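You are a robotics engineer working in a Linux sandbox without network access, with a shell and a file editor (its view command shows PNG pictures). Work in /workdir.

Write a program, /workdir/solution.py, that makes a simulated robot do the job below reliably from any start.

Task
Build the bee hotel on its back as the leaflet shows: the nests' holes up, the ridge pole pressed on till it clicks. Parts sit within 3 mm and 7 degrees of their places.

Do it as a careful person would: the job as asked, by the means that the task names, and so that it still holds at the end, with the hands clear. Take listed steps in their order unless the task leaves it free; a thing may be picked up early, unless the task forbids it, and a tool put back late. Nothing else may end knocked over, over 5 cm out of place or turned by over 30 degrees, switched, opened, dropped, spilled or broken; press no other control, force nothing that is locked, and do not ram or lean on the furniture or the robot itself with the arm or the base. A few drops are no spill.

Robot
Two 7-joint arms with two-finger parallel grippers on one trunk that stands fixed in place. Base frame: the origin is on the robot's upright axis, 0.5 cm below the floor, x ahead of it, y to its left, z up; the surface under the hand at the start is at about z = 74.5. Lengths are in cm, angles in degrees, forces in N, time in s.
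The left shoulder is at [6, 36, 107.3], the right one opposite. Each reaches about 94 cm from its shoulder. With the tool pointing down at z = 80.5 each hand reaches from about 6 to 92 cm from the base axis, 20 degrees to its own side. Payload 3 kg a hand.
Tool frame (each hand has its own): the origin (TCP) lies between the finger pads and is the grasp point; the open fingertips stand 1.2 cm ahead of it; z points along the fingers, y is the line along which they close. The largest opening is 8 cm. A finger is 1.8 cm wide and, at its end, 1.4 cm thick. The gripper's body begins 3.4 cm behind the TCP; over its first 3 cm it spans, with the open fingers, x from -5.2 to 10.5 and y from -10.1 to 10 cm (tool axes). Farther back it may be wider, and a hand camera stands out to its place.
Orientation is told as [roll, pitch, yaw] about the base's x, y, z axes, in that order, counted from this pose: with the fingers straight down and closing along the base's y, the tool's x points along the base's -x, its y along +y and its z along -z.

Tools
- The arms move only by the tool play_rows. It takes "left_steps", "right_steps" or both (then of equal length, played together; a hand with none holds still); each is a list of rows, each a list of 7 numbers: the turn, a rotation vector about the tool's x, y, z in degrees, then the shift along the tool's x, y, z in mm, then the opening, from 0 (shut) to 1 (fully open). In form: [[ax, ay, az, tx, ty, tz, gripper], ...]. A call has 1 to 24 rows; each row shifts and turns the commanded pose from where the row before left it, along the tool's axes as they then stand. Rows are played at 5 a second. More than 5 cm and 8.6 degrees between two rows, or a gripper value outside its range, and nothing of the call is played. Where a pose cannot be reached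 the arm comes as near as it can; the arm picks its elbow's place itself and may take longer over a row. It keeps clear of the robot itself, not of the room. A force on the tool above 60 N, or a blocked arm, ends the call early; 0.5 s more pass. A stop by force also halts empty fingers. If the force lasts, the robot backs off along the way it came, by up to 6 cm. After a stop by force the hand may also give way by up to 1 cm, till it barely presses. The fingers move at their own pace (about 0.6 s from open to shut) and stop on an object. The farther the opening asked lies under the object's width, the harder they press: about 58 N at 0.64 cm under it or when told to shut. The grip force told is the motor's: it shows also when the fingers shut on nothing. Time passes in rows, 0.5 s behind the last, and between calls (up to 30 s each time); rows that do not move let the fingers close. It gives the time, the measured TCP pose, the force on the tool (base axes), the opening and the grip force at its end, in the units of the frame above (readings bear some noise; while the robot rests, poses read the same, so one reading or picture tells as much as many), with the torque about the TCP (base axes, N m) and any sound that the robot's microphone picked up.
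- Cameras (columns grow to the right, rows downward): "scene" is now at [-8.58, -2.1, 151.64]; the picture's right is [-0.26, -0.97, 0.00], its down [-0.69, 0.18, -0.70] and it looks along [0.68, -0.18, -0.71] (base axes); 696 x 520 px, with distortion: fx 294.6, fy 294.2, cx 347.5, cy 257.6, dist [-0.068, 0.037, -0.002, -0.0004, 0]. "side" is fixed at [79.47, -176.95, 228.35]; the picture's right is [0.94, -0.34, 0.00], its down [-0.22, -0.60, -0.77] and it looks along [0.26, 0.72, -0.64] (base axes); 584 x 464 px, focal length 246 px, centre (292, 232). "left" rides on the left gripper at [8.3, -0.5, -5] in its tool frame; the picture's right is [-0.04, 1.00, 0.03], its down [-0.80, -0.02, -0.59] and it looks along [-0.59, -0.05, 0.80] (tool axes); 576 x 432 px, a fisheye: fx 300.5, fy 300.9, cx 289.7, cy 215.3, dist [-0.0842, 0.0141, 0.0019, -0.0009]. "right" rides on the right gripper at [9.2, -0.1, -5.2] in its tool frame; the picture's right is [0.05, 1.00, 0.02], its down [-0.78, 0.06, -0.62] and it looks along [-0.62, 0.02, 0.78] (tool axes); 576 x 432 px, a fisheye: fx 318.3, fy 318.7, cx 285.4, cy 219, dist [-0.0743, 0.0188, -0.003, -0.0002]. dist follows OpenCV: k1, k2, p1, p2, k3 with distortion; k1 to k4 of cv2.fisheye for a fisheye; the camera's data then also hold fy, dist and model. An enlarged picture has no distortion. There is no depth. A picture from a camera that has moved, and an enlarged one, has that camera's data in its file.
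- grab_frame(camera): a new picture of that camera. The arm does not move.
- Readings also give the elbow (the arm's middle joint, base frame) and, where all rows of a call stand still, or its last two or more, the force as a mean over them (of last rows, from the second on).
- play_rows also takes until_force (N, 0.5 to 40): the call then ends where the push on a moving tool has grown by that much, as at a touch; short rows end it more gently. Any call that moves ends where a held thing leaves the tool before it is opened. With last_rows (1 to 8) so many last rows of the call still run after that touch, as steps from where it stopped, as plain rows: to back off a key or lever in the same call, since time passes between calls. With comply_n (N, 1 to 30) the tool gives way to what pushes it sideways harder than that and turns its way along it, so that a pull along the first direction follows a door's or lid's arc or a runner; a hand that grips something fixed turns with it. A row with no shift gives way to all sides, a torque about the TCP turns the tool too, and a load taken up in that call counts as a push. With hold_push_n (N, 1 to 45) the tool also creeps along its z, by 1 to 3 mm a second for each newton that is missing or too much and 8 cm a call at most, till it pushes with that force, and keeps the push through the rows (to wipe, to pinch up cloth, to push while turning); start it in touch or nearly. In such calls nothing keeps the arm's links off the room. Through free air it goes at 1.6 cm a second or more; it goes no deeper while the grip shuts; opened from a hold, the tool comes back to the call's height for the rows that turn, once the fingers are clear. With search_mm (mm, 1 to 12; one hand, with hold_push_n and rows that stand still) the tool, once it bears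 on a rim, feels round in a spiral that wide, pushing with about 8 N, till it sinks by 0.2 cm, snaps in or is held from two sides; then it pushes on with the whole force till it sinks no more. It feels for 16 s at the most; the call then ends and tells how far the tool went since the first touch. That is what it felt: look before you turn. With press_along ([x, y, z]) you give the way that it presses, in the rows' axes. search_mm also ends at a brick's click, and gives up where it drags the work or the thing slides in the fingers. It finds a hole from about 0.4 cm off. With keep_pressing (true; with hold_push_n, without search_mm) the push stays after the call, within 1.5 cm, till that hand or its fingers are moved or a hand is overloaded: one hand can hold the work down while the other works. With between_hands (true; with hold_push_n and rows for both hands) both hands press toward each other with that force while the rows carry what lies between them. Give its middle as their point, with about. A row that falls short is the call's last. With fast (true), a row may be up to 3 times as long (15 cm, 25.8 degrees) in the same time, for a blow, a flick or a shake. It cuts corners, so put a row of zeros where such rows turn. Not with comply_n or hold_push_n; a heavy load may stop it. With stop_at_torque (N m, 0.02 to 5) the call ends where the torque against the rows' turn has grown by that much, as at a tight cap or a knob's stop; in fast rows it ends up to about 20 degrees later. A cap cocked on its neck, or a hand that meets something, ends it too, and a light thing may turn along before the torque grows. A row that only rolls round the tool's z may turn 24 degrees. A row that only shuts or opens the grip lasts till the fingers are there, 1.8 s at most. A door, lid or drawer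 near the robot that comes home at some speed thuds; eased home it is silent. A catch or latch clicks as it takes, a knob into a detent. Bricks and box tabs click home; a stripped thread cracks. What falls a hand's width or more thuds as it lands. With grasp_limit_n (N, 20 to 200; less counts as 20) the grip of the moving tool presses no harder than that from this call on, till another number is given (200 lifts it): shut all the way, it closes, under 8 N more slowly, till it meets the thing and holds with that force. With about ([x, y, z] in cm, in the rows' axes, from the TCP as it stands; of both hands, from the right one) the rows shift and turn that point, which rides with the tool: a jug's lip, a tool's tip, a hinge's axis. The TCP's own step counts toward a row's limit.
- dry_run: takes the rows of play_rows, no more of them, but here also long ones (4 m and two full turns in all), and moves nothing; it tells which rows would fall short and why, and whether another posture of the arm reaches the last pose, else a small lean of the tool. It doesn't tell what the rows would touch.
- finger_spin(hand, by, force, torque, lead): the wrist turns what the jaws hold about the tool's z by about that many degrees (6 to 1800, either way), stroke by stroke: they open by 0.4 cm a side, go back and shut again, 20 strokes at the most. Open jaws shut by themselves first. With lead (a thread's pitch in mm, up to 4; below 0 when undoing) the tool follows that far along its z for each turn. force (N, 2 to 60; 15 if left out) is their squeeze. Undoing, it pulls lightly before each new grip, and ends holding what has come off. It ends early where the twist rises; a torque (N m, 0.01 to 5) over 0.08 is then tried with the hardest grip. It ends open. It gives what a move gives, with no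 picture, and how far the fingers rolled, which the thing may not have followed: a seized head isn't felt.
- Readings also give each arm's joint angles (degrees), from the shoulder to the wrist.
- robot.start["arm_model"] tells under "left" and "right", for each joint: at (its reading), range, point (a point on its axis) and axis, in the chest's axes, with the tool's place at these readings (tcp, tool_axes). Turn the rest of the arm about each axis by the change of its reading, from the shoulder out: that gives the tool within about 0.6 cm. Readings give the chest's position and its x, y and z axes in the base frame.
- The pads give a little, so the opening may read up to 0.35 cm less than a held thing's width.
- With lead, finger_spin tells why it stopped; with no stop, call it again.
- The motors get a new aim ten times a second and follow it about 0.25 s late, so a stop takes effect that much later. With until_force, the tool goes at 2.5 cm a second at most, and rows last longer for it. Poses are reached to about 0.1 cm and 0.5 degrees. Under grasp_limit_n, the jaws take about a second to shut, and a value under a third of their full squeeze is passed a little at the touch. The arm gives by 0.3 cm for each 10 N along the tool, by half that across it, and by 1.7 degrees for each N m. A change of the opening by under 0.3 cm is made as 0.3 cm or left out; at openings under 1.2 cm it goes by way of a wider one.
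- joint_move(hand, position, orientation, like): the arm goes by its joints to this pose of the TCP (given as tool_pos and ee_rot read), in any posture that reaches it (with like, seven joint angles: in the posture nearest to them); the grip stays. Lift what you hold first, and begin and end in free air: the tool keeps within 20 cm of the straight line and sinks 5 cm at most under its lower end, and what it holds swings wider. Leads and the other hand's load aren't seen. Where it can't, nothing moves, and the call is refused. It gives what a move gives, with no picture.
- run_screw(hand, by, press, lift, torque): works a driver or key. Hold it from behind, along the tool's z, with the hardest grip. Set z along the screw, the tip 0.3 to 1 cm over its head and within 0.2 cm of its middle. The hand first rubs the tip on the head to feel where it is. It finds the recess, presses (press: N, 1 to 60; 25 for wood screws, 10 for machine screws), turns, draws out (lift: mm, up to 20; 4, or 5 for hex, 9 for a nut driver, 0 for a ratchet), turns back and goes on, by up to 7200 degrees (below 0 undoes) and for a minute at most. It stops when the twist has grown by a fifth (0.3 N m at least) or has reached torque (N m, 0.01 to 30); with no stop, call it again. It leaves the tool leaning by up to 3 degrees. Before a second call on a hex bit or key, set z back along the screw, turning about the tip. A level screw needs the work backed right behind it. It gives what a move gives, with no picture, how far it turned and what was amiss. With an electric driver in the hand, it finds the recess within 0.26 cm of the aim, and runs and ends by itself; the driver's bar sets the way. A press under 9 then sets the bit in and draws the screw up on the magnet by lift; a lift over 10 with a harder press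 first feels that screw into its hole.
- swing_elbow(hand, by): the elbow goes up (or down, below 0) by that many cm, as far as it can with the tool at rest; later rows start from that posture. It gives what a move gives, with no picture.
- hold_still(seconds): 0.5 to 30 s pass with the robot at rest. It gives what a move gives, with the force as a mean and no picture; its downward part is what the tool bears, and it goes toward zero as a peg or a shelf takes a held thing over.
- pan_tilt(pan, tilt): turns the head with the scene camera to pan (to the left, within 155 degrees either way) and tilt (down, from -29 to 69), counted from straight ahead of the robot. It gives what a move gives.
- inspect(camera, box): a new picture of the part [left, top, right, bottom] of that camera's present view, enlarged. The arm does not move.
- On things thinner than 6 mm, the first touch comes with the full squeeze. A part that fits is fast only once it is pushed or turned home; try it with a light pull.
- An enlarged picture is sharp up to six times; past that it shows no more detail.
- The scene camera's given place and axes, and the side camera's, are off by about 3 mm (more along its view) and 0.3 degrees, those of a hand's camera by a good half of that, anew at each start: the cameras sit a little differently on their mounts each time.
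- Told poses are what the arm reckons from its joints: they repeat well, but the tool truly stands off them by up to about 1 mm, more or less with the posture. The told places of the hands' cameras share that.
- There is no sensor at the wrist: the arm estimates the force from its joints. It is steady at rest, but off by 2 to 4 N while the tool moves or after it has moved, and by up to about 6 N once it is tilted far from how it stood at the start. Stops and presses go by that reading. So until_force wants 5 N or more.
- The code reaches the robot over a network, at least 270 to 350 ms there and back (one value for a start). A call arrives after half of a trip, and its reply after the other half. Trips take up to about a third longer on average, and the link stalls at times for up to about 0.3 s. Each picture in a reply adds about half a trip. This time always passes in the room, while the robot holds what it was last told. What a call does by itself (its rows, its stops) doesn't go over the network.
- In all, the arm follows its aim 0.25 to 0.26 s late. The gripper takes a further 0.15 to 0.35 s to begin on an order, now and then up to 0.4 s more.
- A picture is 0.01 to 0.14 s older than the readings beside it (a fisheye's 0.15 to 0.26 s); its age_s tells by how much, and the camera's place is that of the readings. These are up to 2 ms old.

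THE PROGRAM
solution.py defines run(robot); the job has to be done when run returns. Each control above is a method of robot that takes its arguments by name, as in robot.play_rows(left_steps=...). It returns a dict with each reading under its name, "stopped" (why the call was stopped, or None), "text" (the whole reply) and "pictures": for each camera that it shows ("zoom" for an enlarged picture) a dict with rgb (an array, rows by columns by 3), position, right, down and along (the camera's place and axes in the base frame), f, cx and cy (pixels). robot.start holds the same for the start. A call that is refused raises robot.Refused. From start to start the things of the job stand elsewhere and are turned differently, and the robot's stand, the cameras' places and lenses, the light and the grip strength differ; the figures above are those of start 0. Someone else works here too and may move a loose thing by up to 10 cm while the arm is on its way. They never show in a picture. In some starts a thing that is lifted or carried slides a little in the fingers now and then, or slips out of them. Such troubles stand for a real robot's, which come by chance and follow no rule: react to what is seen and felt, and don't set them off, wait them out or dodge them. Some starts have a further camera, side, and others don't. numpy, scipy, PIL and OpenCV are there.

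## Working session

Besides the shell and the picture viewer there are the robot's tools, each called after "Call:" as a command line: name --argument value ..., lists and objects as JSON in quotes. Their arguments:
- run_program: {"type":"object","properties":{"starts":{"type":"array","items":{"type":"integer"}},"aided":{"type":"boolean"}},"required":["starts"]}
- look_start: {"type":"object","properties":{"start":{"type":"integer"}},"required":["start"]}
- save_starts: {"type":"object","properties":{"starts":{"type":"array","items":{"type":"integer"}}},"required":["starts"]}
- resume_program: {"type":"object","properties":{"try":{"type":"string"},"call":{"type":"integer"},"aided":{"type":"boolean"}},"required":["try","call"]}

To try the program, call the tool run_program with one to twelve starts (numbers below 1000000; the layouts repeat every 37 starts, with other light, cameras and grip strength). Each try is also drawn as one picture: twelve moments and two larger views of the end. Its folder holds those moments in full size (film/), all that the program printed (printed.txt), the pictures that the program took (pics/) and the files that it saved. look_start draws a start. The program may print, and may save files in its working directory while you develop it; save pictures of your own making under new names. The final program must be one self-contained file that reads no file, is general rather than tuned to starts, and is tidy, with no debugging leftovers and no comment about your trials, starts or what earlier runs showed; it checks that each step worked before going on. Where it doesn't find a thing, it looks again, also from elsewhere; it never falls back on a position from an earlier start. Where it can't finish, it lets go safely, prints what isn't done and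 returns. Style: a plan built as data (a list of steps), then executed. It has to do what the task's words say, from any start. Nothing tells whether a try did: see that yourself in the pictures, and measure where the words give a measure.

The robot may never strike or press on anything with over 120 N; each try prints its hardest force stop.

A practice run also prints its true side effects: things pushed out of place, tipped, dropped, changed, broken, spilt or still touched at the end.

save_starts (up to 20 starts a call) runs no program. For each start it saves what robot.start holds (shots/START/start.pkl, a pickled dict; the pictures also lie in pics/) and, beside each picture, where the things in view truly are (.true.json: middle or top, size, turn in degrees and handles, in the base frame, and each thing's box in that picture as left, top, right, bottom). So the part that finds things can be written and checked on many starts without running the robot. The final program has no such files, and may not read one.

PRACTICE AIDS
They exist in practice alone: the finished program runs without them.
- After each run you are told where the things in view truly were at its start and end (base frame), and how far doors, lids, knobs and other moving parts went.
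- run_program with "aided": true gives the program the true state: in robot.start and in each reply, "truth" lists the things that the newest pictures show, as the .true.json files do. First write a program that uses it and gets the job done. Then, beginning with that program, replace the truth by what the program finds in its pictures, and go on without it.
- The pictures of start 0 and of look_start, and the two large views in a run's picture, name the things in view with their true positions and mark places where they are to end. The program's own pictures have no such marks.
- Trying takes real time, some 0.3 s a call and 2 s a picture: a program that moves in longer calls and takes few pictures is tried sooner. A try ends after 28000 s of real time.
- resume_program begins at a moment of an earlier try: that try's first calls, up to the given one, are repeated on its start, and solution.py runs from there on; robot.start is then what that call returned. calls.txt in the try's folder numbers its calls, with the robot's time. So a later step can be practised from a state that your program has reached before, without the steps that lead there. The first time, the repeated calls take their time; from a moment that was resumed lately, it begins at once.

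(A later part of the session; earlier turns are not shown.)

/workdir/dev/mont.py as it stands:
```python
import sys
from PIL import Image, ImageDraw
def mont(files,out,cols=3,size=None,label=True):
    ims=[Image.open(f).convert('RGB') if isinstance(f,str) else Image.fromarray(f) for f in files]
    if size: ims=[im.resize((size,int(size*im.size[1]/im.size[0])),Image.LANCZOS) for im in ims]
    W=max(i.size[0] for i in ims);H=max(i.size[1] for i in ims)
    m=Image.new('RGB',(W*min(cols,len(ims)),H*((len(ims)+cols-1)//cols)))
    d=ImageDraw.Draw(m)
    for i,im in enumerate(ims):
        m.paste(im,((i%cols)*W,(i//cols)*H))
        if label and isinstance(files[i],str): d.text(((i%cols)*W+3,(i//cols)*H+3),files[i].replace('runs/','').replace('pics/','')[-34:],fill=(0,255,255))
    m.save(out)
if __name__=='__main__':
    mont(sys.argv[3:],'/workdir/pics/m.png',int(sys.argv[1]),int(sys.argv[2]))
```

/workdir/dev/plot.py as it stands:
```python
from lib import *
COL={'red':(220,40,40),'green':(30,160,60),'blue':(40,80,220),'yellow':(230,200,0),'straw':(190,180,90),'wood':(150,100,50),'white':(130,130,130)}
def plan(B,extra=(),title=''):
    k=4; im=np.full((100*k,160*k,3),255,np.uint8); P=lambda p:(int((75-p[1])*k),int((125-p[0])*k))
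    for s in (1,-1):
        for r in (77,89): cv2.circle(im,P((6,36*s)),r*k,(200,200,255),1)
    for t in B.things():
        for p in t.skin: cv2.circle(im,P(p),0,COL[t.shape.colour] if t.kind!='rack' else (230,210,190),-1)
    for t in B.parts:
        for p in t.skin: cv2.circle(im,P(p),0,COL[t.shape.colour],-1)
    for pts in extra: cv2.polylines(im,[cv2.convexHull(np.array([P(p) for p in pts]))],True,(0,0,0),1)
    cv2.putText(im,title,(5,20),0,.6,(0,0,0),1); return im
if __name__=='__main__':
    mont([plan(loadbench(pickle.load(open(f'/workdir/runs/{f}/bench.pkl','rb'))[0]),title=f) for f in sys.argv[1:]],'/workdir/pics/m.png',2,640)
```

```bash
cd /workdir; cat src/g_planner.py
```

```text
# ---------------------------------------------------------------------------- the plan

# A part's seat is in the shell's frame.  It meets its guide at the height "entry", and till then
# it comes down "aside" further out, clear of its neighbours.  It may be turned by "period".
# Where it is "snug", a finger has to nudge a nest aside, and the jaws open as little as they can.
Step = namedtuple("Step", "kind seat period entry aside snug clicks", defaults=[RIM, 0.0, False, False])
ANY_WAY = 15

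PLAN = [
    *(Step("white divider", flat_pose(0, side * PITCH / 2, FLOOR), 180) for side in (1, -1)),
    *(Step("green divider", flat_pose(side * PITCH / 2, 0, FLOOR, 90), 180) for side in (1, -1)),
    Step("nest block", flat_pose(0, 0, FLOOR), 180),
    *(Step("cane bundle", flat_pose(x, y, FLOOR), ANY_WAY) for x, y in ring(PITCH, 4)),
    *(Step("drilled log", flat_pose(x, y, FLOOR), ANY_WAY) for x, y in rectangle(PITCH, PITCH)),
    Step("gable block", flat_pose(0, GABLE_PEG[1] - GABLE_BORE, FLOOR), 360, PEG_TOP, 0.5, snug=True),
    *(Step("roof board", roof_seat(side), 180, PEG_TOP, 0.3) for side in (1, -1)),
    Step("ridge pole", flat_pose(0, RIDGE_PEG, FLOOR), ANY_WAY, PEG_TOP, 0.5, clicks=True),
]

# A hold is the part's pose in the tool frame.
Grip = namedtuple("Grip", "cost arm hold clamp")
# One carry of a part: to its "seat", where it is let go so far "short" of the floor, to the other
# "hand", which takes it "next", or to a better place on the "table"; or else a "shove" along the table.
Hop = namedtuple("Hop", "cost grip to goal short next", defaults=[0.0, None])

RELEASE_GAP, SNUG_GAP = 0.6, 0.35
PITCHES = (0, 12, -12, 18, -18, 24, -24, 33, -33, 41, -41)
MIDDLE = np.array([54.0, 0.0])    # where both hands work at ease
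MEETING_HEIGHT = 23.0
FARTHEST = 89.0                   # that a hand gets from its shoulder, along the table


def cheapest(options):
    return min((option for option in options if option and np.isfinite(option.cost)), key=lambda option: option.cost, default=None)


@functools.lru_cache(maxsize=64)
def holds(shape, resting, scale):
    """The ways to hold a part that rests in the given one of its ways: (cost, hold, clamp)."""
    rest, found = shape.rests[resting], []
    for clamp, flip, pitch in itertools.product(rest.clamps, (-90, 90), PITCHES):
        tips = np.multiply(clamp.tips, scale)
        lowest = FINGERTIP * np.cos(np.radians(pitch)) + 0.9 * abs(np.sin(np.radians(pitch)))
        height = max(tips[2] + FINGERTIP - 0.012 * abs(pitch), lowest + 0.15)
        hold = inverse(tool_pose((*tips[:2], height), clamp.yaw + flip, clamp.askew) @ turn(Y * pitch)) @ scaled(rest.pose, scale)
        if box_gap(apply(hold, shape.skin * scale), hand_boxes(0.0)[6:], 0.2) > 0.15:
            found.append((abs(pitch) / 15 + 2 * max(0, -hold[0, 2]) * (resting == 0) + clamp.cost, hold, clamp))
    return found


def swung(part, grip):
    """The pose that a part takes as the jaws shut on it."""
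    frame = pose((part.at @ inverse(grip.hold))[:3, 3], (part.at @ inverse(part.rest.pose))[:3, :3])
    return nudge(np.r_[0, 0, 0, grip.clamp.askew], frame) @ part.at


class Planner:
    """Works out how to get one part from where it is toward its seat."""

    def __init__(self, bench, arms, part, keep_free=np.zeros((0, 3))):
        self.bench, self.arms, self.part = bench, arms, part
        self.cloud, self.known = np.vstack([bench.cloud(but=part), keep_free]), {}
        self.ground = cKDTree(self.cloud[:, :2])

    def room(self, at):
        """How far the part would stand from its nearest neighbour."""
        skin = self.part.copy(at).skin
        return self.ground.query(skin[::1 + len(skin) // 150, :2], distance_upper_bound=3)[0].min()

    def strain(self, arm, tool, opening):
        """How awkward a pose of the hand is; infinite if it is out of reach or there is no room."""
        key = arm.side, (tool.round(2) + 0.0).tobytes(), opening
            self.known[key] = np.inf
            if arm.reaches(tool) and (points_down(tool) or tool[2, 3] > self.bench.table + 18):
                fingers, body = clearance(arm, tool, opening, self.cloud)
                body = min(body, apply(tool, BODY_CORNERS)[:, 2].min() - self.bench.table)
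                if fingers > 0.03 and body > 0.3:
                    self.known[key] = (max(0, arm.stretch(tool) - EASY_STRETCH) + max(0, abs(arm.roll(tool)) - 90) / 60
                                       + 6 * max(0, 0.45 - fingers) + max(0, 1.5 - body) + arm.bad_luck(tool))

    def strain_at(self, grip, at, clear_by):
        return self.strain(grip.arm, at @ inverse(grip.hold), min(FULL_OPENING, grip.clamp.width * self.part.scale + clear_by))

    def grips(self, at, arms=None, costs=(0, SHOVE)):
        """The grips by which the part can be taken from this pose, of the clamps within these costs."""
        part = self.part.copy(at)
        grips = [Grip(cost, arm, hold, clamp) for cost, hold, clamp in holds(part.shape, part.resting, part.scale)
                 if costs[0] <= clamp.cost < costs[1] for arm in arms or self.arms]
        grips = [grip._replace(cost=grip.cost + self.strain_at(grip, at, grip.clamp.slack)) for grip in grips]
        grips = [grip for grip in grips if np.isfinite(grip.cost)
                 and (not grip.clamp.askew.any() or self.room(swung(part, grip)) > 0.4)]
        return sorted(grips, key=lambda grip: grip.cost)

    def to_seat(self, grips, step):
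        best = None
        grips = [grip for grip in grips if grip.clamp.cost < ROUGH and grip.hold[2, 2] < -0.7]
        for short, yaw in itertools.product(0.35 * np.arange(5, -1, -1), range(0, 360, step.period)):
            seat = step.seat @ turn(Z * yaw)
            at = self.bench.in_shell(shifted(seat, Z * short))
            for grip in grips:
                if not best or grip.cost + 1.5 * short < best.cost:
                    cost = grip.cost + 1.5 * short + self.strain_at(grip, at, -SNUG_GAP if step.snug else RELEASE_GAP)
                    best = cheapest([best, Hop(cost, grip, "seat", seat, short)])
        return best

    def to_hand(self, grips, step):
        """A lying part is turned upright in the air, where the other hand takes it from above."""
        hops = []
        for grip in grips:
            way = inverse(grip.hold)[:3, 2]
            at = flat_pose(*MIDDLE, self.bench.table + MEETING_HEIGHT, -90 * grip.arm.sign - heading(way))
            if (grip.clamp.cost < ROUGH and -0.45 < way[2] < 0.25 and len(hops) < 2
                    and np.isfinite(self.strain_at(grip, at, PICK_GAP))):
                giver = apply(at @ inverse(grip.hold), hand_points(grip.clamp.width + PICK_GAP, spacing=0.6))
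                takes = []
                for take in self.grips(at, [arm for arm in self.arms if arm is not grip.arm], costs=(0, ROUGH))[:36]:
                    room = min(clearance(take.arm, at @ inverse(take.hold), take.clamp.width + PICK_GAP, giver))
                    takes += [take._replace(cost=take.cost + 2 * max(0, 2 - room))] * bool(room > 0.4)
                onward = self.to_seat(takes, step)
                take = onward.grip if onward else cheapest(takes)
                if take:
                    hops.append(Hop(grip.cost + (onward.cost if onward else take.cost + 14), grip, "hand", at, next=take))
        return cheapest(hops)

    def free_spots(self, arms, count=18):
        radius = np.linalg.norm((self.part.skin - self.part.middle)[:, :2], axis=1).max()
        spots = grid(WORK_AREA, 2.0, [0])[:, :2]
        room, inset = self.ground.query(spots)[0], self.bench.inset(spots)
        costs = np.linalg.norm((spots - MIDDLE) * (1.3, 1), axis=1) - 4 * np.minimum(room - radius, 5) - 2 * np.minimum(inset, 8)
        far = np.min([np.linalg.norm(spots - arm.shoulder[:2], axis=1) for arm in arms], axis=0)
        costs[(room < 4) | (inset < min(radius, 3)) | (far > FARTHEST)] = np.inf
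        while np.isfinite(costs.min()) and count:
            yield spots[costs.argmin()]
            costs[np.linalg.norm(spots - spots[costs.argmin()], axis=1) < 6] = np.inf
            count -= 1

    def to_table(self, grips, onward=cheapest):
        """A free place from which the hop that onward(grips) gives is possible."""
        best, tried = None, 0
        for x, y in self.free_spots({grip.arm for grip in grips}) if grips else ():
            hops = []
            for yaw in range(0, 360, 20):
                at = flat_pose(x, y, self.bench.table, yaw) @ scaled(self.part.rest.pose, self.part.scale)
                extra = 5 + angle_between(at, self.part.at) / 200
                if self.room(at) > 1.5:
                    reaching = (grip for grip in grips[:50] if grip.arm.reaches(at @ inverse(grip.hold)))
                    hops.append(cheapest(Hop(grip.cost + self.strain_at(grip, at, PICK_GAP) + extra, grip, "table", at)
                                         for grip in itertools.islice(reaching, 8)))
            hops = sorted(filter(None, hops), key=lambda hop: hop.cost)[::3][:4]
            sequels = [onward(self.grips(hop.goal, costs=(0, ROUGH))) for hop in hops]
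            best = cheapest([best, *(hop._replace(cost=hop.cost + then.cost) for hop, then in zip(hops, sequels) if then)])
            tried += bool(hops)
            if tried == 6 or best and best.cost < grips[0].cost + 10 + 2 * tried:
                break
        return best

    def shove(self):
        """A push along its length that takes a lying part to where it can be gripped."""
        part, hops = self.part, []
        length, width = np.ptp(part.rest.outline[:, 0], axis=0) * part.scale
        for end in (-1, 1):
            way = -end * (part.at @ inverse(part.rest.pose))[:3, 0]
            grips = [grip for grip in self.grips(part.at, costs=(SHOVE, np.inf)) if grip.clamp.tips[0] * end > 0]
            for far in np.arange(1.5, 18, 1.5) if grips else ():
                goal, middle = shifted(part.at, way * far), (part.middle + way * far)[:2]
                if self.ground.query(middle + way[:2] * length / 2)[0] < width / 2 - 0.4 or self.bench.inset(middle) < -1:
                    break
                hops += [Hop(grip.cost + self.strain_at(grip, shifted(goal, 2 * way), 0) + far / 4 + then.cost, grip, "shove", goal)
                         for then in self.grips(goal)[:1] for grip in grips[:8]]
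        return cheapest(hops)

    def aside(self, held=None):
        return self.to_table([held] if held else self.grips(self.part.at))

    def next_hop(self, step, held=None):
        grips = [held] if held else self.grips(self.part.at)
        onward = functools.partial(self.to_seat if self.part.stands else self.to_hand, step=step)
        hop = onward(grips) if self.part.known_way_up else None
        if hop and (held or hop.cost < 8):
            return hop
        return cheapest([hop, self.to_table(grips, onward)]) or (None if held else self.shove())


def stays(thing):
    """Whether a thing is better left where it is till its turn comes, or for good."""
    return thing.kind in ("rack", "leaflet", *RACKED) and thing.seat is None


def clearing(bench, arms, part, staying=()):
    """The parts to take up in turn, each with its grip, so as to get at this one last; none if that cannot be done."""

    def grips(gone):
        return {(grip.arm, grip.hold.tobytes()): grip for grip in Planner(bench.without(gone), arms, part).grips(part.at)}

    possible = grips([])
    if possible or len(staying) > 1:
        return {part: grip for grip in list(possible.values())[:1]}
    near = [other for other in bench.parts if other.seat is None and other not in (part, *staying) and gap(other.at, part.at) < 30]
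    beside, options = {other: grips(set(near) - {other}) for other in near}, {}
    for key, grip in grips(near).items():
        options.setdefault(tuple(other for other in near if key not in beside[other]), grip)
    for others in sorted(options, key=lambda others: sum(1 + 2 * stays(other) for other in others))[:4]:
        turns = {}
        for other in others:
            turns.update({} if other in turns else clearing(bench.without(turns), arms, other, (part, *staying)))
        if turns.keys() >= set(others):
            return {**turns, part: options[others]}
    return {}


def next_move(bench, arms, step):
    """The part to carry next for a step, and its hop: one of the step's kind, or else a neighbour that is in its way."""
    parts = bench.loose(step.kind)
    for part in parts:
        hop = Planner(bench, arms, part).next_hop(step)
        if hop:
            return part, hop
    for part in parts:
        turns = clearing(bench, arms, part)
        if len(turns) > 1:
            first = next(iter(turns))
            hands = np.vstack([apply(other.at @ inverse(grip.hold), hand_points(FULL_OPENING)) for other, grip in turns.items()])
            hop = Planner(bench, arms, first, hands[hands[:, 2] < bench.table + 10] * (1, 1, 0)).aside()
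            if hop:
                return first, hop
    return None, None


def rehearse(bench, arms, steps):
    """What these steps would cost on an imagined bench; a nest is taken to be easy once it is gripped."""
    cost = 0.0
    for step in steps:
        part = None
        if step.kind in NESTS:
            part = next((part for part in bench.loose(step.kind) if clearing(bench, arms, part)), None)
            cost += 0 if part else 100
        for _ in range(0 if step.kind in NESTS else 5):
            part, hop = next_move(bench, arms, step)
            if hop and hop.to == "hand":
                cost += hop.grip.cost + 1
                part.at = hop.goal
                hop = Planner(bench, arms, part).next_hop(step, hop.next)
            if not hop or hop.to == "seat":
                cost += hop.cost if hop else 100
                break
            cost += hop.grip.cost + 1
            part.at = hop.goal
        for part in [part] if part and part.kind == step.kind else bench.loose(step.kind)[:1]:
            part.seat, part.at = step.seat, bench.in_shell(step.seat)
    return cost


# Sliding the shell along some poses, held or pushed by a wall, once the parts in the way are off the swept area.
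Drag = namedtuple("Drag", "cost grip way in_the_way swept")


def floor_plan(shell):
    return ConvexHull(shell.shape.corners[:, :2] * shell.scale)


def shell_moves(bench, arms, steps):
    """Shifts and turns of the shell, each with a rough cost of building it there, best first."""
    shell, outline = bench.shell, floor_plan(bench.shell)
    moves = box(np.arange(-26, 7, 2), np.arange(-20, 25, 2), np.arange(-120, 121, 15))
    costs = 3 * moves.any(axis=1) + 0.1 * np.hypot(*moves[:, :2].T) + 0.02 * np.abs(moves[:, 2])
    middles = (shell.at[:2, 3] + moves[:, :2]) @ (1, 1j)
    spins = np.exp(1j * np.radians(heading(shell.at[:3, 0]) + moves[:, 2]))

    def seen_from_shell(points):
        return (np.atleast_2d(points)[:, :2] @ (1, 1j) - middles[:, None]) / spins[:, None]

    def distances(point, others):
        return np.abs(seen_from_shell(others) - shell.scale * complex(*point[:2])).min(axis=1)

    corners = middles[:, None] + spins[:, None] * np.r_[1j * PLATE_TIP * shell.scale, outline.points[outline.vertices] @ (1, 1j)]
    overhang = np.maximum(0, -bench.inset(np.dstack([corners.real, corners.imag])))
    costs += np.where(overhang.max(axis=1) > 4, np.inf, 2 * overhang[:, 0] ** 2)
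    for thing in filter(stays, bench.things()):
        corners = seen_from_shell(thing.place(thing.shape.corners))
        room = np.max([corners.real * x + corners.imag * y + offset for x, y, offset in outline.equations], axis=0).min(axis=1)
        costs[(room < 0.3) & moves.any(axis=1)] = np.inf
    for step in steps:
        fetches = [max((np.linalg.norm((part.middle - arm.shoulder)[:2]) for part in bench.loose(step.kind)), default=0)
                   for arm in arms]
        costs += np.min([np.interp(distances(step.seat[:3, 3], arm.shoulder), (75, 79, 80, 120), (0, 2.5, 8, 60))
                         + (fetch > max(min(fetches), 78)) * (3 if step.kind in RACKED else 0.6)
                         for arm, fetch in zip(arms, fetches)], axis=0)
        if bench.leaflet:
            costs += np.maximum(0, 11 - distances(step.seat[:3, 3], bench.leaflet.skin[bench.leaflet.shape.skin[:, 2] < 0.1][::3]))
    for pole in bench.loose("ridge pole"):
        level = pole.at @ inverse(scaled(pole.rest.pose, pole.scale))
        hand = apply(level, box([0], np.linspace(-9, 9, 7), [0]))
        costs += np.maximum(0, 4 - np.min([distances(point, hand) for point in ring(11, 16, (0, 2))], axis=0))
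    return [(costs[index], moves[index]) for index in np.argsort(costs)]


def drag_by(bench, move, grips):
    """How the shell can be shifted and turned by so much, if it can."""
    shell = bench.shell
    grips = [grip for grip in grips
             if grip.clamp.cost < SHOVE or not move[2] and unit(move) @ (shell.at @ turn(Z * grip.clamp.yaw))[:3, 1] > 0.97]
    if not grips:
        return None
    count = int(max(np.hypot(*move[:2]) / 2, abs(move[2]) / 7.5)) + 2
    way = [shifted(shell.at, (*some[:2], 0)) @ turn(Z * some[2]) for some in np.linspace(0, move, count)[1:]]
    sides = floor_plan(shell).equations

    def room(thing, poses):
        points = thing.skin[::max(1, len(thing.shape.skin) // 150)]
        return min((apply(inverse(at), points)[:, :2] @ sides[:, :2].T + sides[:, 2]).max(axis=1).min() for at in poses)

    around = [thing for thing in bench.things(but=shell) if thing.seat is None]
    met = [thing for thing in around if room(thing, way) < min(1.2, room(thing, [shell.at]) - 0.3)]
    if any(map(stays, met)):
        return None
    others = np.vstack([thing.skin for thing in around if thing not in met])
    for grip in grips:
        tools = [at @ inverse(grip.hold) for at in way]
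        if all(map(grip.arm.reaches, tools)) and all(min(clearance(grip.arm, tool, 3, others)) > 0.5 for tool in tools):
            floor = shell.shape.skin[shell.shape.skin[:, 2] < 0.1][::5] * shell.scale
            return Drag(grip.cost / 2 + 2 * len(met), grip, way, met, np.vstack([apply(at, floor) for at in way]))
    return None


def rehearse_drag(bench, arms, drag, steps):
    imagined = bench.imagined()
    for part in drag.in_the_way:
        twin = imagined.parts[bench.parts.index(part)]
        hop = Planner(imagined, arms, twin, drag.swept).aside()
        if not hop:
            return np.inf
        twin.at = hop.goal
    imagined.shift_shell(drag.way[-1])
    return rehearse(imagined, arms, steps)


def plan_drag(bench, arms, steps):
    """Where the shell had best be slid so that the seats and the parts are in reach; None if it may stay."""
    planner = Planner(bench, arms, bench.shell)
    grips = planner.grips(bench.shell.at)[:30] + planner.grips(bench.shell.at, costs=(SHOVE, np.inf))[:30]
    moves = shell_moves(bench, arms, steps)
    least = next(cost for cost, move in moves if not move.any()) + rehearse(bench.imagined(), arms, steps) / 2
    best, tried = None, []
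    for cost, move in moves[:1500]:
        if cost + 3 > least or len(tried) == (5 if least < 50 else 12):
            break
        drag = all(np.linalg.norm((move - other) / (1, 1, 5)) > 5 for other in tried) and drag_by(bench, move, grips)
        if drag and cost + drag.cost + 3 < least:
            tried.append(move)
            total = cost + drag.cost + rehearse_drag(bench, arms, drag, steps) / 2
            if total < least:
                best, least = drag, total
    return best
```

```bash
cd /workdir; cat src/i_builder.py
```

```text
# ---------------------------------------------------------------------------- building

ATTEMPTS = 8
SIDE_GIVE = 0.02      # how far the hand has to yield for each newton that pushes it sideways
CLICK_TRAVEL = 0.9    # the last stretch of the pole's way, which takes a firm push
# The part that was put in last, and the tool pose from which it is checked.
Placed = namedtuple("Placed", "step part arm tool")


class Builder(Scout):
    """Carries out the plan."""

    placed = None

    def reach_for(self, thing, grip, opening):
        """Looks at a thing from close above, and lowers the fingers to their place; gives the picture."""
        arm = grip.arm

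        def above(by):
            return shifted(thing.at @ inverse(grip.hold), Z * by)

        arm.asked = min(FULL_OPENING, opening)
        self.travel(arm, above(5), meeting=self.holder(thing))
        view = arm.look()
        thing.at = self.refit(thing, [view], self.plays(thing))
        if arm.can_go(above(0)) and arm.feel(above(3.5), above(0)):
            arm.settle(above(0), within=0.12)
        if gap(arm.tool, above(0)) > 0.4:
            for other in self.bench.parts:
                if other.seat is None and other is not thing and gap(other.at, thing.at) < 9:
                    with contextlib.suppress(Lost):
                        other.at = self.refit(other, [view], self.plays(other))
            raise Setback(f"the fingers did not get down beside the {thing.kind}")
        return view

    def shove(self, thing, grip, goal):
        """Pushes a thing along the table; tells whether it got there."""
        arm, way = grip.arm, goal[:3, 3] - thing.at[:3, 3]
        self.reach_for(thing, grip, grip.clamp.width * thing.scale)
        arrived = arm.feel(shifted(arm.tool, way + SHOVE_GAP * unit(way)), force=16)
        arm.move(shifted(arm.tool, -SHOVE_GAP * unit(way)), stride=0.5)
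        thing.at = arm.tool @ grip.hold
        arm.rise(8)
        return arrived

    def grasp(self, thing, grip):
        arm, width = grip.arm, grip.clamp.width * thing.scale
        view = self.reach_for(thing, grip, width + grip.clamp.slack)
        twists = [turn(Z * twist) for twist in (thing.shape.twists if thing.stands else [0])]
        twist = max(twists, key=lambda twist: match(thing.copy(thing.at @ twist), view, self.screens(thing)).edges)
        arm.open_to(0)
        if abs(arm.opening + 0.1 - width) > 0.2 + (0.55 if grip.clamp.cost >= ROUGH else 0.08) * width:
            arm.open_to(max(width, arm.opening) + PICK_GAP)
            raise Lost(f"the fingers missed the {thing.kind}", thing)
        arm.asked = max(0.0, arm.opening - SQUEEZE)
        hold = grip.hold @ inverse(thing.at) @ swung(thing, grip) @ twist
        clamp = Clamp(grip.clamp.tips, grip.clamp.yaw, (arm.opening + 0.1) / thing.scale, grip.clamp.cost)
        arm.load, arm.grip = thing, Grip(0.0, arm, hold, clamp)

    def pick(self, part, grip):
        arm, giver = grip.arm, self.holder(part)
        self.grasp(part, grip)
        part.rack = None
        if giver:
            self.let_go(giver, PICK_GAP)
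            giver.move(giver.tool @ pose(-Z * 14), stride=2.0)
        else:
            arm.rise(2.5)
        if grip.clamp.cost >= ROUGH:
            part.at = self.refit(part, [arm.look()], TURNED, pose(arm.tool[:3, 3]))
            arm.grip = arm.grip._replace(hold=inverse(arm.tool) @ part.at)

    def let_go(self, arm, clear_by):
        arm.load = None
        arm.open_to(arm.opening + 0.1 + clear_by)

    def sits_as_known(self, arm, views):
        """Sees how the load sits in the fingers; if it has slid far, its way has to be planned anew."""
        part, before = arm.load, arm.grip.hold
        part.at = self.refit(part, views, IN_FINGERS, arm.tool)
        arm.grip = arm.grip._replace(hold=inverse(arm.tool) @ part.at)
        slid = gap(inverse(before), inverse(arm.grip.hold)) > 0.45 or angle_between(before, arm.grip.hold) > 4
        self.wary |= slid
        return not slid

    def carry(self, arm, goal):
        for _ in range(2):
            self.travel(arm, goal @ inverse(arm.grip.hold))
            if self.sits_as_known(arm, [arm.look()]):
                break

    def set_down(self, arm, goal):
        self.carry(arm, shifted(goal, Z * 2))
        arm.settle(shifted(goal @ inverse(arm.grip.hold), Z * 1.5), within=0.15)
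        arm.feel(shifted(goal @ inverse(arm.grip.hold), -Z * (3.0 if self.wary else 0.15)), force=6, stride=0.2)
        self.let_go(arm, PICK_GAP)
        arm.rise(4)

    def insert(self, arm, step, hop):
        """Lines the part up over its seat, feels it in and lets it go."""
        bench, part, arm.heard_click = self.bench, arm.load, False

        def over_seat(height, aside=0.0):
            return bench.in_shell(shifted(hop.goal, Z * (height - FLOOR) + aside * step.seat[:3, 1]))

        def tool_at(*place):
            return over_seat(*place) @ inverse(arm.grip.hold)

        def left_to(height):
            return part.at[2, 3] - over_seat(height)[2, 3]

        top = FLOOR + ROOF[2] + 1.0
        self.travel(arm, tool_at(top, 4 * bool(step.aside and arm.reaches(tool_at(top, 5)))))
        if not self.sits_as_known(arm, self.views_at_shell(arm, part)):
            return
        way = [tool_at(height, step.aside) for height in (top - 0.3, step.entry + 0.5)]
        if not arm.can_go(tool_at(FLOOR + hop.short)) or not arm.feel(*way):
            raise Setback(f"the {part.kind} did not get down to its seat")
        if not self.sits_as_known(arm, self.views_at_shell(arm, part)):
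            return
        arm.settle(tool_at(step.entry + 0.35))
        if not arm.feel(shifted(arm.tool, -Z * left_to(step.entry - 0.7)), force=6, stride=0.15):
            arm.push_down(9, search_mm=3)
            if left_to(step.entry - 0.5) > 0 or angle_between(part.at, over_seat(FLOOR)) > 2.5:
                raise Setback(f"the {part.kind} did not find its way in")
        end = FLOOR + max(hop.short, CLICK_TRAVEL * step.clicks)
        for force, within in ((12, 0.05), (25, 0.4)):
            if left_to(end) > within:
                arm.feel(shifted(arm.tool, -Z * (left_to(end) + 0.15 * (end == FLOOR))), force=force, stride=0.3)
        if left_to(end) > 1.0:
            raise Setback(f"the {part.kind} stuck on its way down")
        self.let_go(arm, SNUG_GAP if step.snug else RELEASE_GAP)
        part.seat, part.at = hop.goal, over_seat(FLOOR)
        self.placed = Placed(step, part, arm, shifted(arm.tool, Z * 5))
        arm.rise(5)

    def press(self, arm, part, clicks):
        """Presses a part home with the shut fingers; tells how far it is felt to stand proud."""
        top = part.place((*part.shape.corners[:, :2].mean(axis=0), part.shape.size[2]))
        tools = [turn(-less * lean_of(arm.tool)) @ arm.tool for less in (0, 0.4, 0.7, 1)]
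        tools = [shifted(tool, top - apply(tool, (np.clip(-6 * tool[2, 0], -0.9, 0.9), 0, FINGERTIP))) for tool in tools]
        planner = Planner(self.bench, self.arms, part)
        home = [tool for tool in tools if tool is tools[0] or planner.strain(arm, tool, 0.0) < 2.5][-1]
        arm.asked = 0.0
        arm.move(shifted(home, Z * 3.3), stride=0.5)
        arm.settle(shifted(home, Z * 3.0))
        arm.feel(shifted(home, -Z * 0.7), stride=0.25)
        idle = arm.read("force")
        for force in (20, 35, 45, 45, 45):
            if clicks and not arm.heard_click or force < 40 and arm.tool[2, 3] > home[2, 3] + 0.1:
                arm.push_down(force, aside=SIDE_GIVE * (arm.read("force") - idle) * (1, 1, 0))
        proud = arm.tool[2, 3] - home[2, 3]
        arm.rise(3.5)
        return proud

    def height_over_seat(self, arm, part):
        """How far a part is seen to stand proud of its seat; NaN if it is not seen there."""
        views = self.views_at_shell(arm, part)
        try:
            seen = self.refit(part, views, IN_SEAT, part.at)
        except Lost:
            return np.nan
        return (apply(seen, part.shape.corners) - apply(part.at, part.shape.corners))[:, 2].max()

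    def make_fast(self, step, part, arm, tool):
        """Checks that a part is home, by sight and, unless it clearly is, by pressing on it."""
        if gap(arm.tool, tool) > 1:
            self.travel(arm, tool)
        if step.clicks or not self.height_over_seat(arm, part) < 0.18:
            felt, seen = self.press(arm, part, step.clicks), self.height_over_seat(arm, part)
            if felt < -0.45 and np.isnan(seen):
                part.seat = self.placed = None
                raise Lost(f"the {part.kind} is not in its seat", part)
            if np.fmin(felt, seen) > 0.25 or step.clicks and not arm.heard_click and np.fmax(felt, seen) > 0.1:
                raise Setback(f"the {part.kind} does not go home")

    def next_move(self, step):
        """The part to carry next for a step, and its hop."""
        for arm in self.arms:
            if arm.load:
                planner = Planner(self.bench, self.arms, arm.load)
                hop = (arm.load.kind == step.kind and planner.next_hop(step, arm.grip)) or planner.aside(arm.grip)
                if not hop:
                    raise Setback(f"there is no free place for the {arm.load.kind}")
                return arm.load, hop
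        for part in self.bench.loose(step.kind):
            if not part.known_way_up:
                self.find_way_up(part)
        part, hop = next_move(self.bench, self.arms, step)
        if not hop:
            if self.bench.loose(step.kind):
                self.place_shell(PLAN[sum(part.seat is not None for part in self.bench.parts):])
            raise Lost(f"no {step.kind} is to be had")
        return part, hop

    def build(self, step):
        """One step of the plan, from wherever its part is now."""
        for _ in range(14):
            if self.placed and self.placed.step is step:
                return self.make_fast(*self.placed)
            part, hop = self.next_move(step)
            arm = hop.grip.arm
            if hop.to == "shove":
                self.shove(part, hop.grip, hop.goal)
            elif not arm.load:
                self.pick(part, hop.grip)
                if part.kind != step.kind:
                    self.set_down(arm, hop.goal)
            elif hop.to == "table":
                self.set_down(arm, hop.goal)
            elif hop.to == "hand":
                self.carry(arm, hop.goal)
                self.pick(part, hop.next)
            else:
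                self.insert(arm, step, hop)
        raise Setback(f"the {step.kind} got no nearer to its seat")

    def put_aside(self, part, keep_free=np.zeros((0, 3))):
        """Stands a part on a free spot, from the hand or from where it is."""
        for _ in range(2):
            arm = self.holder(part)
            hop = Planner(self.bench, self.arms, part, keep_free).aside(arm and arm.grip)
            if not hop:
                raise Setback(f"there is no free place for the {part.kind}")
            if arm:
                return self.set_down(arm, hop.goal)
            self.pick(part, hop.grip)

    def free_hands(self):
        for arm in self.arms:
            if arm.load:
                self.put_aside(arm.load)

    def give_up(self, arm):
        """Lowers whatever the hand holds till it rests, over a free spot if there is one, and lets it go."""
        for x, y in Planner(self.bench, self.arms, arm.load).free_spots([arm], count=100):
            tool = tool_pose((x, y, self.bench.table + 12), heading(arm.outward((x, y, 0))))
            if arm.reaches(shifted(tool, -Z * 10)):
                self.travel(arm, tool)
                break
        arm.feel(shifted(arm.tool, Z * (self.bench.table + 1.5 - arm.tool[2, 3])), force=6)
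        self.let_go(arm, 2 * PICK_GAP)
        arm.rise(8)

    def place_shell(self, steps):
        """Slides the shell to where these steps are in reach, if they are not."""
        bench = self.bench
        self.free_hands()
        drag = plan_drag(bench, self.arms, steps)
        if drag:
            arm = drag.grip.arm
            for part in drag.in_the_way:
                self.put_aside(part, drag.swept)
            if drag.grip.clamp.cost >= SHOVE:
                arrived = self.shove(bench.shell, drag.grip, drag.way[-1])
            else:
                self.grasp(bench.shell, drag.grip)
                arrived = arm.feel(*(at @ inverse(drag.grip.hold) for at in drag.way), force=25, stride=1.0)
                self.let_go(arm, PICK_GAP)
                arm.rise(8)
            self.check_shell(arm.look())
            if not arrived:
                raise Lost("the shell met something on its way")

    def recover(self, trouble):
        """Takes the working hand clear after a setback, and looks round afresh if something is lost."""
        bench, thing = self.bench, trouble.thing
        for arm in self.arms:
            arm.play([])
            if not thing and arm is not self.witness:
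                arm.mishaps.append(arm.tool)
            if arm.tool[2, 3] < bench.table + 16:
                arm.rise(min(7, bench.table + 17 - arm.tool[2, 3]))
            if arm.wound_up():
                self.park(arm)
            if thing and thing is arm.load:
                self.give_up(arm)
        if thing in bench.parts and thing.seat is None:
            bench.forget(thing)
        if isinstance(trouble, Lost):
            self.survey()

    def insist(self, action, *arguments):
        """Does something, and again after a setback; after every third one, a load is put down for a fresh grip."""
        trouble = None
        for arm in self.arms:
            arm.mishaps.clear()
        for attempt in range(ATTEMPTS):
            self.wary = bool(trouble) and not isinstance(trouble, Lost)
            try:
                if trouble:
                    self.recover(trouble)
                if attempt % 3 == 0:
                    self.free_hands()
                return action(*arguments)
            except Setback as setback:
                trouble = setback
        raise trouble

    def prepare(self):
        self.insist(self.survey)
        self.insist(self.place_shell, PLAN)
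        for arm in self.arms:
            if not arm.gauged:
                self.insist(self.gauge, arm)

    def stand_clear(self):
        for action, arm in itertools.product((self.give_up, self.park), self.arms):
            try:
                if arm.load or action == self.park:
                    action(arm)
            except (Setback, arm.robot.Refused) as trouble:
                print(f"The hands may not be clear: {trouble}.")


def run(robot):
    builder, left = Builder(robot), list(PLAN)
    try:
        builder.prepare()
        while left:
            builder.insist(builder.build, left[0])
            left.pop(0)
        print("The bee hotel is built.")
    except (Setback, robot.Refused) as trouble:
        print(f"Stopped, as {trouble}. Not built in: {', '.join(step.kind for step in left)}.")
    builder.stand_clear()
```

```bash
cd /workdir/dev; cat show.py | head -40; python show.py 037_start371 2 129 130 131 141; cat t34.py
```

```text
from lib import *
# show.py RUN n n nr RUN n ... : views with the model as known then ('r': raw)
ims=[]
for a in sys.argv[1:]:
    if 'start' in a: folder='/workdir/runs/'+a; continue
    n=int(a.rstrip('r')); vs,arms=loadviews(folder,[n],fix=True); v=vs[-1]; B=loadbench(v.d['state'])
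    ims.append(draw(v,[] if a.endswith('r') else [t for t in B.things() if t.kind not in('rack','leaflet')],B.racks)); cv2.putText(ims[-1],folder[-3:]+' '+a,(5,25),0,.8,(255,255,0),2)
cols=3 if len(ims)>4 else min(2,len(ims)); h=max(i.shape[0] for i in ims); ims=[np.pad(i,((0,h-i.shape[0]),(0,0),(0,0))) for i in ims]; ims+=[ims[0]*0]*(-len(ims)%cols)
cv2.imwrite('/workdir/pics/m.png',np.vstack([np.hstack(ims[k:k+cols]) for k in range(0,len(ims),cols)])[...,::-1])
# why has a loose part no grips?  t34.py RUN VIEW KIND
from lib import *
from plot import plan
vs,arms=loadviews('/workdir/runs/'+sys.argv[1],[int(sys.argv[2])]); B=loadbench(vs[0].d['state']); arms=list(arms.values())
p=B.loose(sys.argv[3])[0]; p.known_way_up=True; P=Planner(B,arms,p); rows=[]
for c,hold,cl in holds(p.shape,p.resting,p.scale):
    for a in arms:
        T=p.at@inverse(hold)
        if a.stretch(T)<FULL_STRETCH+1 and abs(a.roll(T))<150:
            f,b=clearance(a,T,min(8,cl.width*p.scale+PICK_GAP),P.cloud); r=P.room(swung(p,Grip(0,a,hold,cl)))
            rows.append((-min(FULL_STRETCH-a.stretch(T),f*3-.1,b-.3,r-.4),'%s c%.0f tips%s ask%s pitch %.0f stretch %.1f f %.2f b %.2f room %.2f'%(a.side[0],cl.cost,np.array(cl.tips),cl.askew[2],np.degrees(np.arcsin(T[2,0])),a.stretch(T),f,b,r)))
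for r in sorted(rows)[:14]: print(r[1])
step=[s for s in PLAN if s.kind==p.kind][0]; h=P.next_hop(step); print(h and (h.to,h.cost,desc(h.goal)))
mont([plan(B,[p.copy(h.goal).skin] if h and h.to!='seat' else [])],'/workdir/pics/m.png',1,700)
```

View /workdir/pics/m.png

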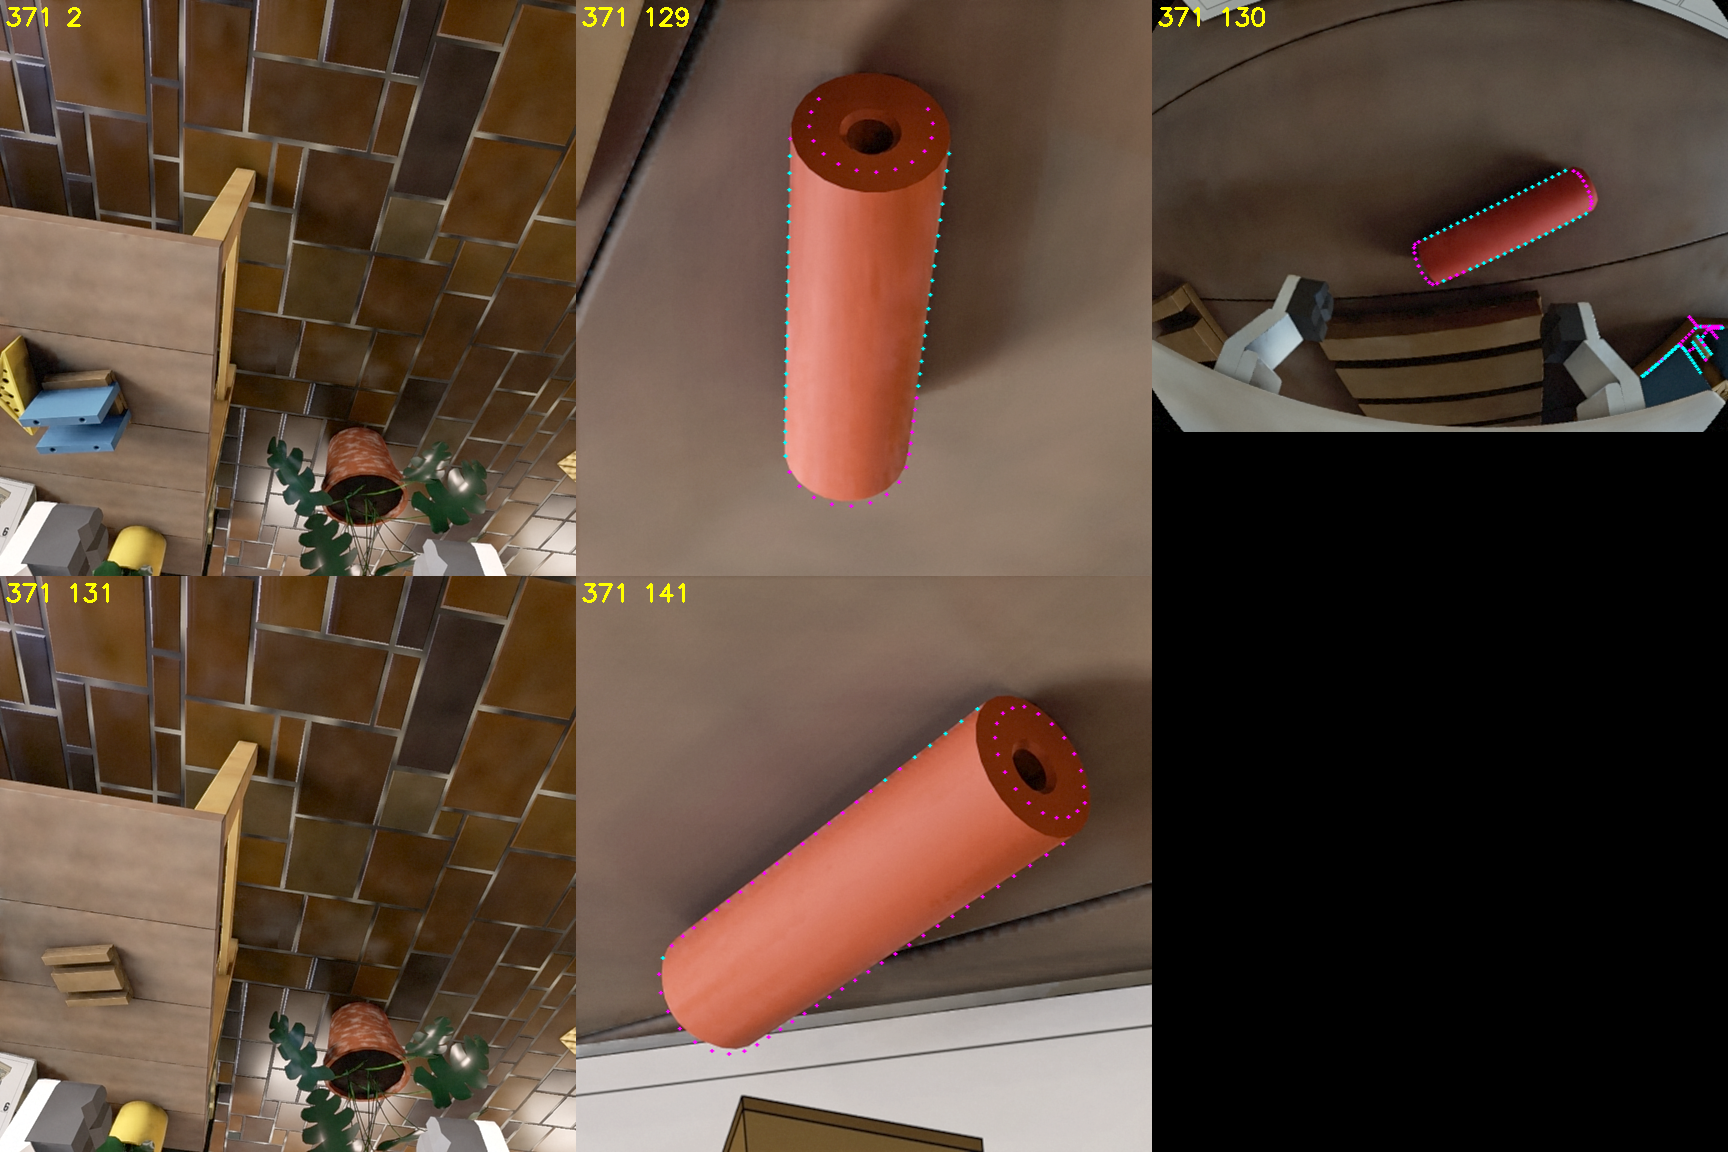

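```bash
cd /workdir/dev; cat lib.py | head -60; python t34.py 037_start371 129 "ridge pole"; grep -h "bore True" ../runs/0[23]*/log.txt | wc -l; grep "ridge pole\|drag" ../runs/037_start371/log.txt | head
```

```text
import glob,json,sys,time,os,pickle,types
sys.path.insert(0,'/workdir/dev')
from mont import mont
for _f in sorted(glob.glob('/workdir/src/[a-y]_*.py')): exec(compile(open(_f).read(),_f,'exec'))
np.set_printoptions(precision=2,suppress=True,linewidth=160)
class FakeArm:
    def __init__(s): s.lens_fix=np.eye(4)
class NoHand:
    def hides(s,e,p): return np.zeros(len(p),bool)
def oldview(png,arm):
    c=json.load(open(png[:-4]+'.json')); c['rgb']=cv2.imread(png)[...,::-1].copy()
    told=pose(c['position'],np.column_stack([c[k] for k in ('right','down','along')]))
    told[:3,:3]=Rotation.from_matrix(told[:3,:3]).as_matrix()
    v=View(c,arm,told@pose((0,0,-60)),8.); v.name=png; return v
def truth(s):
    seen={}
    for f in glob.glob(f'/workdir/shots/{s%37}/pics/*.true.json'):
        for t in json.load(open(f))['things']: seen[(t['name'],tuple(t['centre']))]=t
    return list(seen.values())
def nearest(view,px,n,w):
    o,c=view.crossings(px,n,w); i=np.arange(len(px)),(c*np.exp(-(o/w)**2)).argmax(1); return o[i],c[i]
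def draw(view,things,others=(),k=1,crop=False,gamma=.7):
    im=(255*(np.asarray(view.picture['rgb'])/255.)**gamma).astype('uint8')
    im=cv2.resize(im,None,fx=k,fy=k,interpolation=cv2.INTER_CUBIC); al=[]
    for t in things:
        p,px,n,_,_=view.edges(t,[o for o in [*things,*others] if o is not t])
        if not len(p): continue
        off,cl=nearest(view,px,n,3)
        for q,o,c in zip(px,off,cl):
            cv2.circle(im,tuple(np.round(((q+.5)*k-.5)*16).astype(int).tolist()),22,(0,255,255) if abs(o)<1.2 and c>.4 else (255,0,255),-1,cv2.LINE_AA,4)
        al.append(px)
    if crop and al:
        a=np.vstack(al)*k; c=(a.min(0)+a.max(0))/2; r=np.ptp(a,axis=0).max()/2+12*k
        im=cv2.getRectSubPix(im,(int(2*r),int(2*r)),tuple(map(float,c)))
    return im
def desc(T): return '(%.2f %.2f %.2f | yaw %.1f tilt %.1f)'%(*T[:3,3],heading(T[:3,0]),np.degrees(np.arccos(np.clip(T[2,2],-1,1))))

class OffArm(Arm):
    def __init__(s,side):
        s.side=side; s.sign=1 if side=='left' else -1; s.shoulder=np.array([6,36*s.sign,107.3]); s.lens_fix=np.eye(4); s.asked=8.; s.load=None; s.mishaps=[]
def loadviews(folder,numbers=None,fix=False):
    arms={h:OffArm(h) for h in ('left','right')}; out=[]
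    fs=sorted(glob.glob(folder+'/**/v[0-9][0-9][0-9].pkl',recursive=True))
    for f in fs:
        n=int(f[-7:-4])
        if numbers is not None and n not in numbers and n>1: continue
        d=pickle.load(open(f,'rb')); d['picture']['rgb']=cv2.imdecode(d['picture']['rgb'],1); a=arms[d['side']]
        v=View(d['picture'],a,d['tool'],d['opening']); v.number=n; v.tag=d['tag']; v.d=d
        if not hasattr(a,'sight'): a.sight=v
        if fix: a.lens_fix=d['lens_fix']
        if numbers is None or n in numbers: out.append(v)
    return out,arms

def loadbench(st,B=None):
    B=B or Bench(); mk=lambda t: Thing(t[0],B.shapes[t[0]],t[1],t[2]) if t else None
    B.table=st['table']; B.shell=mk(st['shell']); B.leaflet=mk(st['leaflet']); B.parts=[]; B.footprints=st['footprints']
    B.racks=[Thing('rack',B.cheeks['roof board' if t[3]<10 else 'white divider'],t[1],t[2]) for t in st['racks']]
    for t in st['parts']:
        p=mk(t); p.seat=t[4]; p.rack=B.racks[t[5]] if t[5] is not None else None; B.parts.append(p)
    return B
l c21 tips[7.35 0.   0.4 ] ask0.0 pitch 12 stretch 70.3 f 0.37 b 1.54 room 2.32
l c20 tips[ 7.35 -0.4   0.4 ] ask0.0 pitch 18 stretch 69.9 f 0.46 b 0.96 room 2.32
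l c10 tips[3.32 0.   0.15] ask57.0 pitch 18 stretch 71.0 f 0.81 b 0.96 room 2.47
l c21 tips[7.35 0.   0.4 ] ask0.0 pitch 18 stretch 68.7 f 0.24 b 0.96 room 2.32
l c20 tips[7.35 0.   0.4 ] ask0.0 pitch 12 stretch 70.9 f 0.23 b 1.54 room 2.32
l c20 tips[7.35 0.4  0.4 ] ask0.0 pitch 12 stretch 70.6 f 0.17 b 1.54 room 2.32
l c20 tips[ 7.35 -0.4   0.4 ] ask0.0 pitch 12 stretch 71.2 f 0.59 b 1.54 room 2.32
l c6 tips[2.74 0.   0.15] ask45.0 pitch 18 stretch 71.4 f 0.25 b 0.96 room 2.04
l c10 tips[3.32 0.   0.15] ask45.0 pitch 18 stretch 71.0 f 0.10 b 0.96 room 2.38
l c20 tips[7.35 0.   0.4 ] ask0.0 pitch 18 stretch 69.6 f 0.10 b 0.96 room 2.32
l c20 tips[7.35 0.4  0.4 ] ask0.0 pitch 18 stretch 69.3 f 0.07 b 0.96 room 2.32
l c10 tips[1.66 0.   0.15] ask45.0 pitch 24 stretch 70.7 f 0.59 b 0.36 room 1.40
l c21 tips[7.35 0.   0.4 ] ask0.0 pitch 24 stretch 67.5 f 0.11 b 0.35 room 2.32
l c6 tips[2.74 0.   0.15] ask45.0 pitch 24 stretch 70.1 f 0.13 b 0.35 room 2.04
('table', np.float64(20.037664922759582), '(79.87 21.41 75.23 | yaw -160.0 tilt 90.0)')
102
[1097|  91] drag ('(71.64 -9.79 74.16|yaw -112.6 tilt 0.1)', '(59.64 -11.79 74.16|yaw -82.6 tilt 0.1)', 'right', ['drilled log', 'cane bundle'])
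[2269|1155] STEP [16] ridge pole
[2275|1164]   refit ridge pole v129 [-0.02  0.05 -0.07] [ 0.   0.  -0.2] [0.91 1.   1.  ] 70
[2282|1173]   refit ridge pole v130 [ 0.13 -0.24  0.15] [ 0.  -0.   0.1] [0.98 1.   1.  ] 65
[2288|1181] !! build v130 Lost the fingers missed the ridge pole
[2288|1181] !!! RECOVER Lost the fingers missed the ridge pole
[2331|1231] STEP [16] ridge pole
[2339|1243]   refit ridge pole v141 [-0.    0.04 -0.07] [ 0.   0.  -0.3] [0.94 1.   1.  ] 76
[2341|1243] drag None
[2341|1243] !! build v141 Lost no ridge pole is to be had
```

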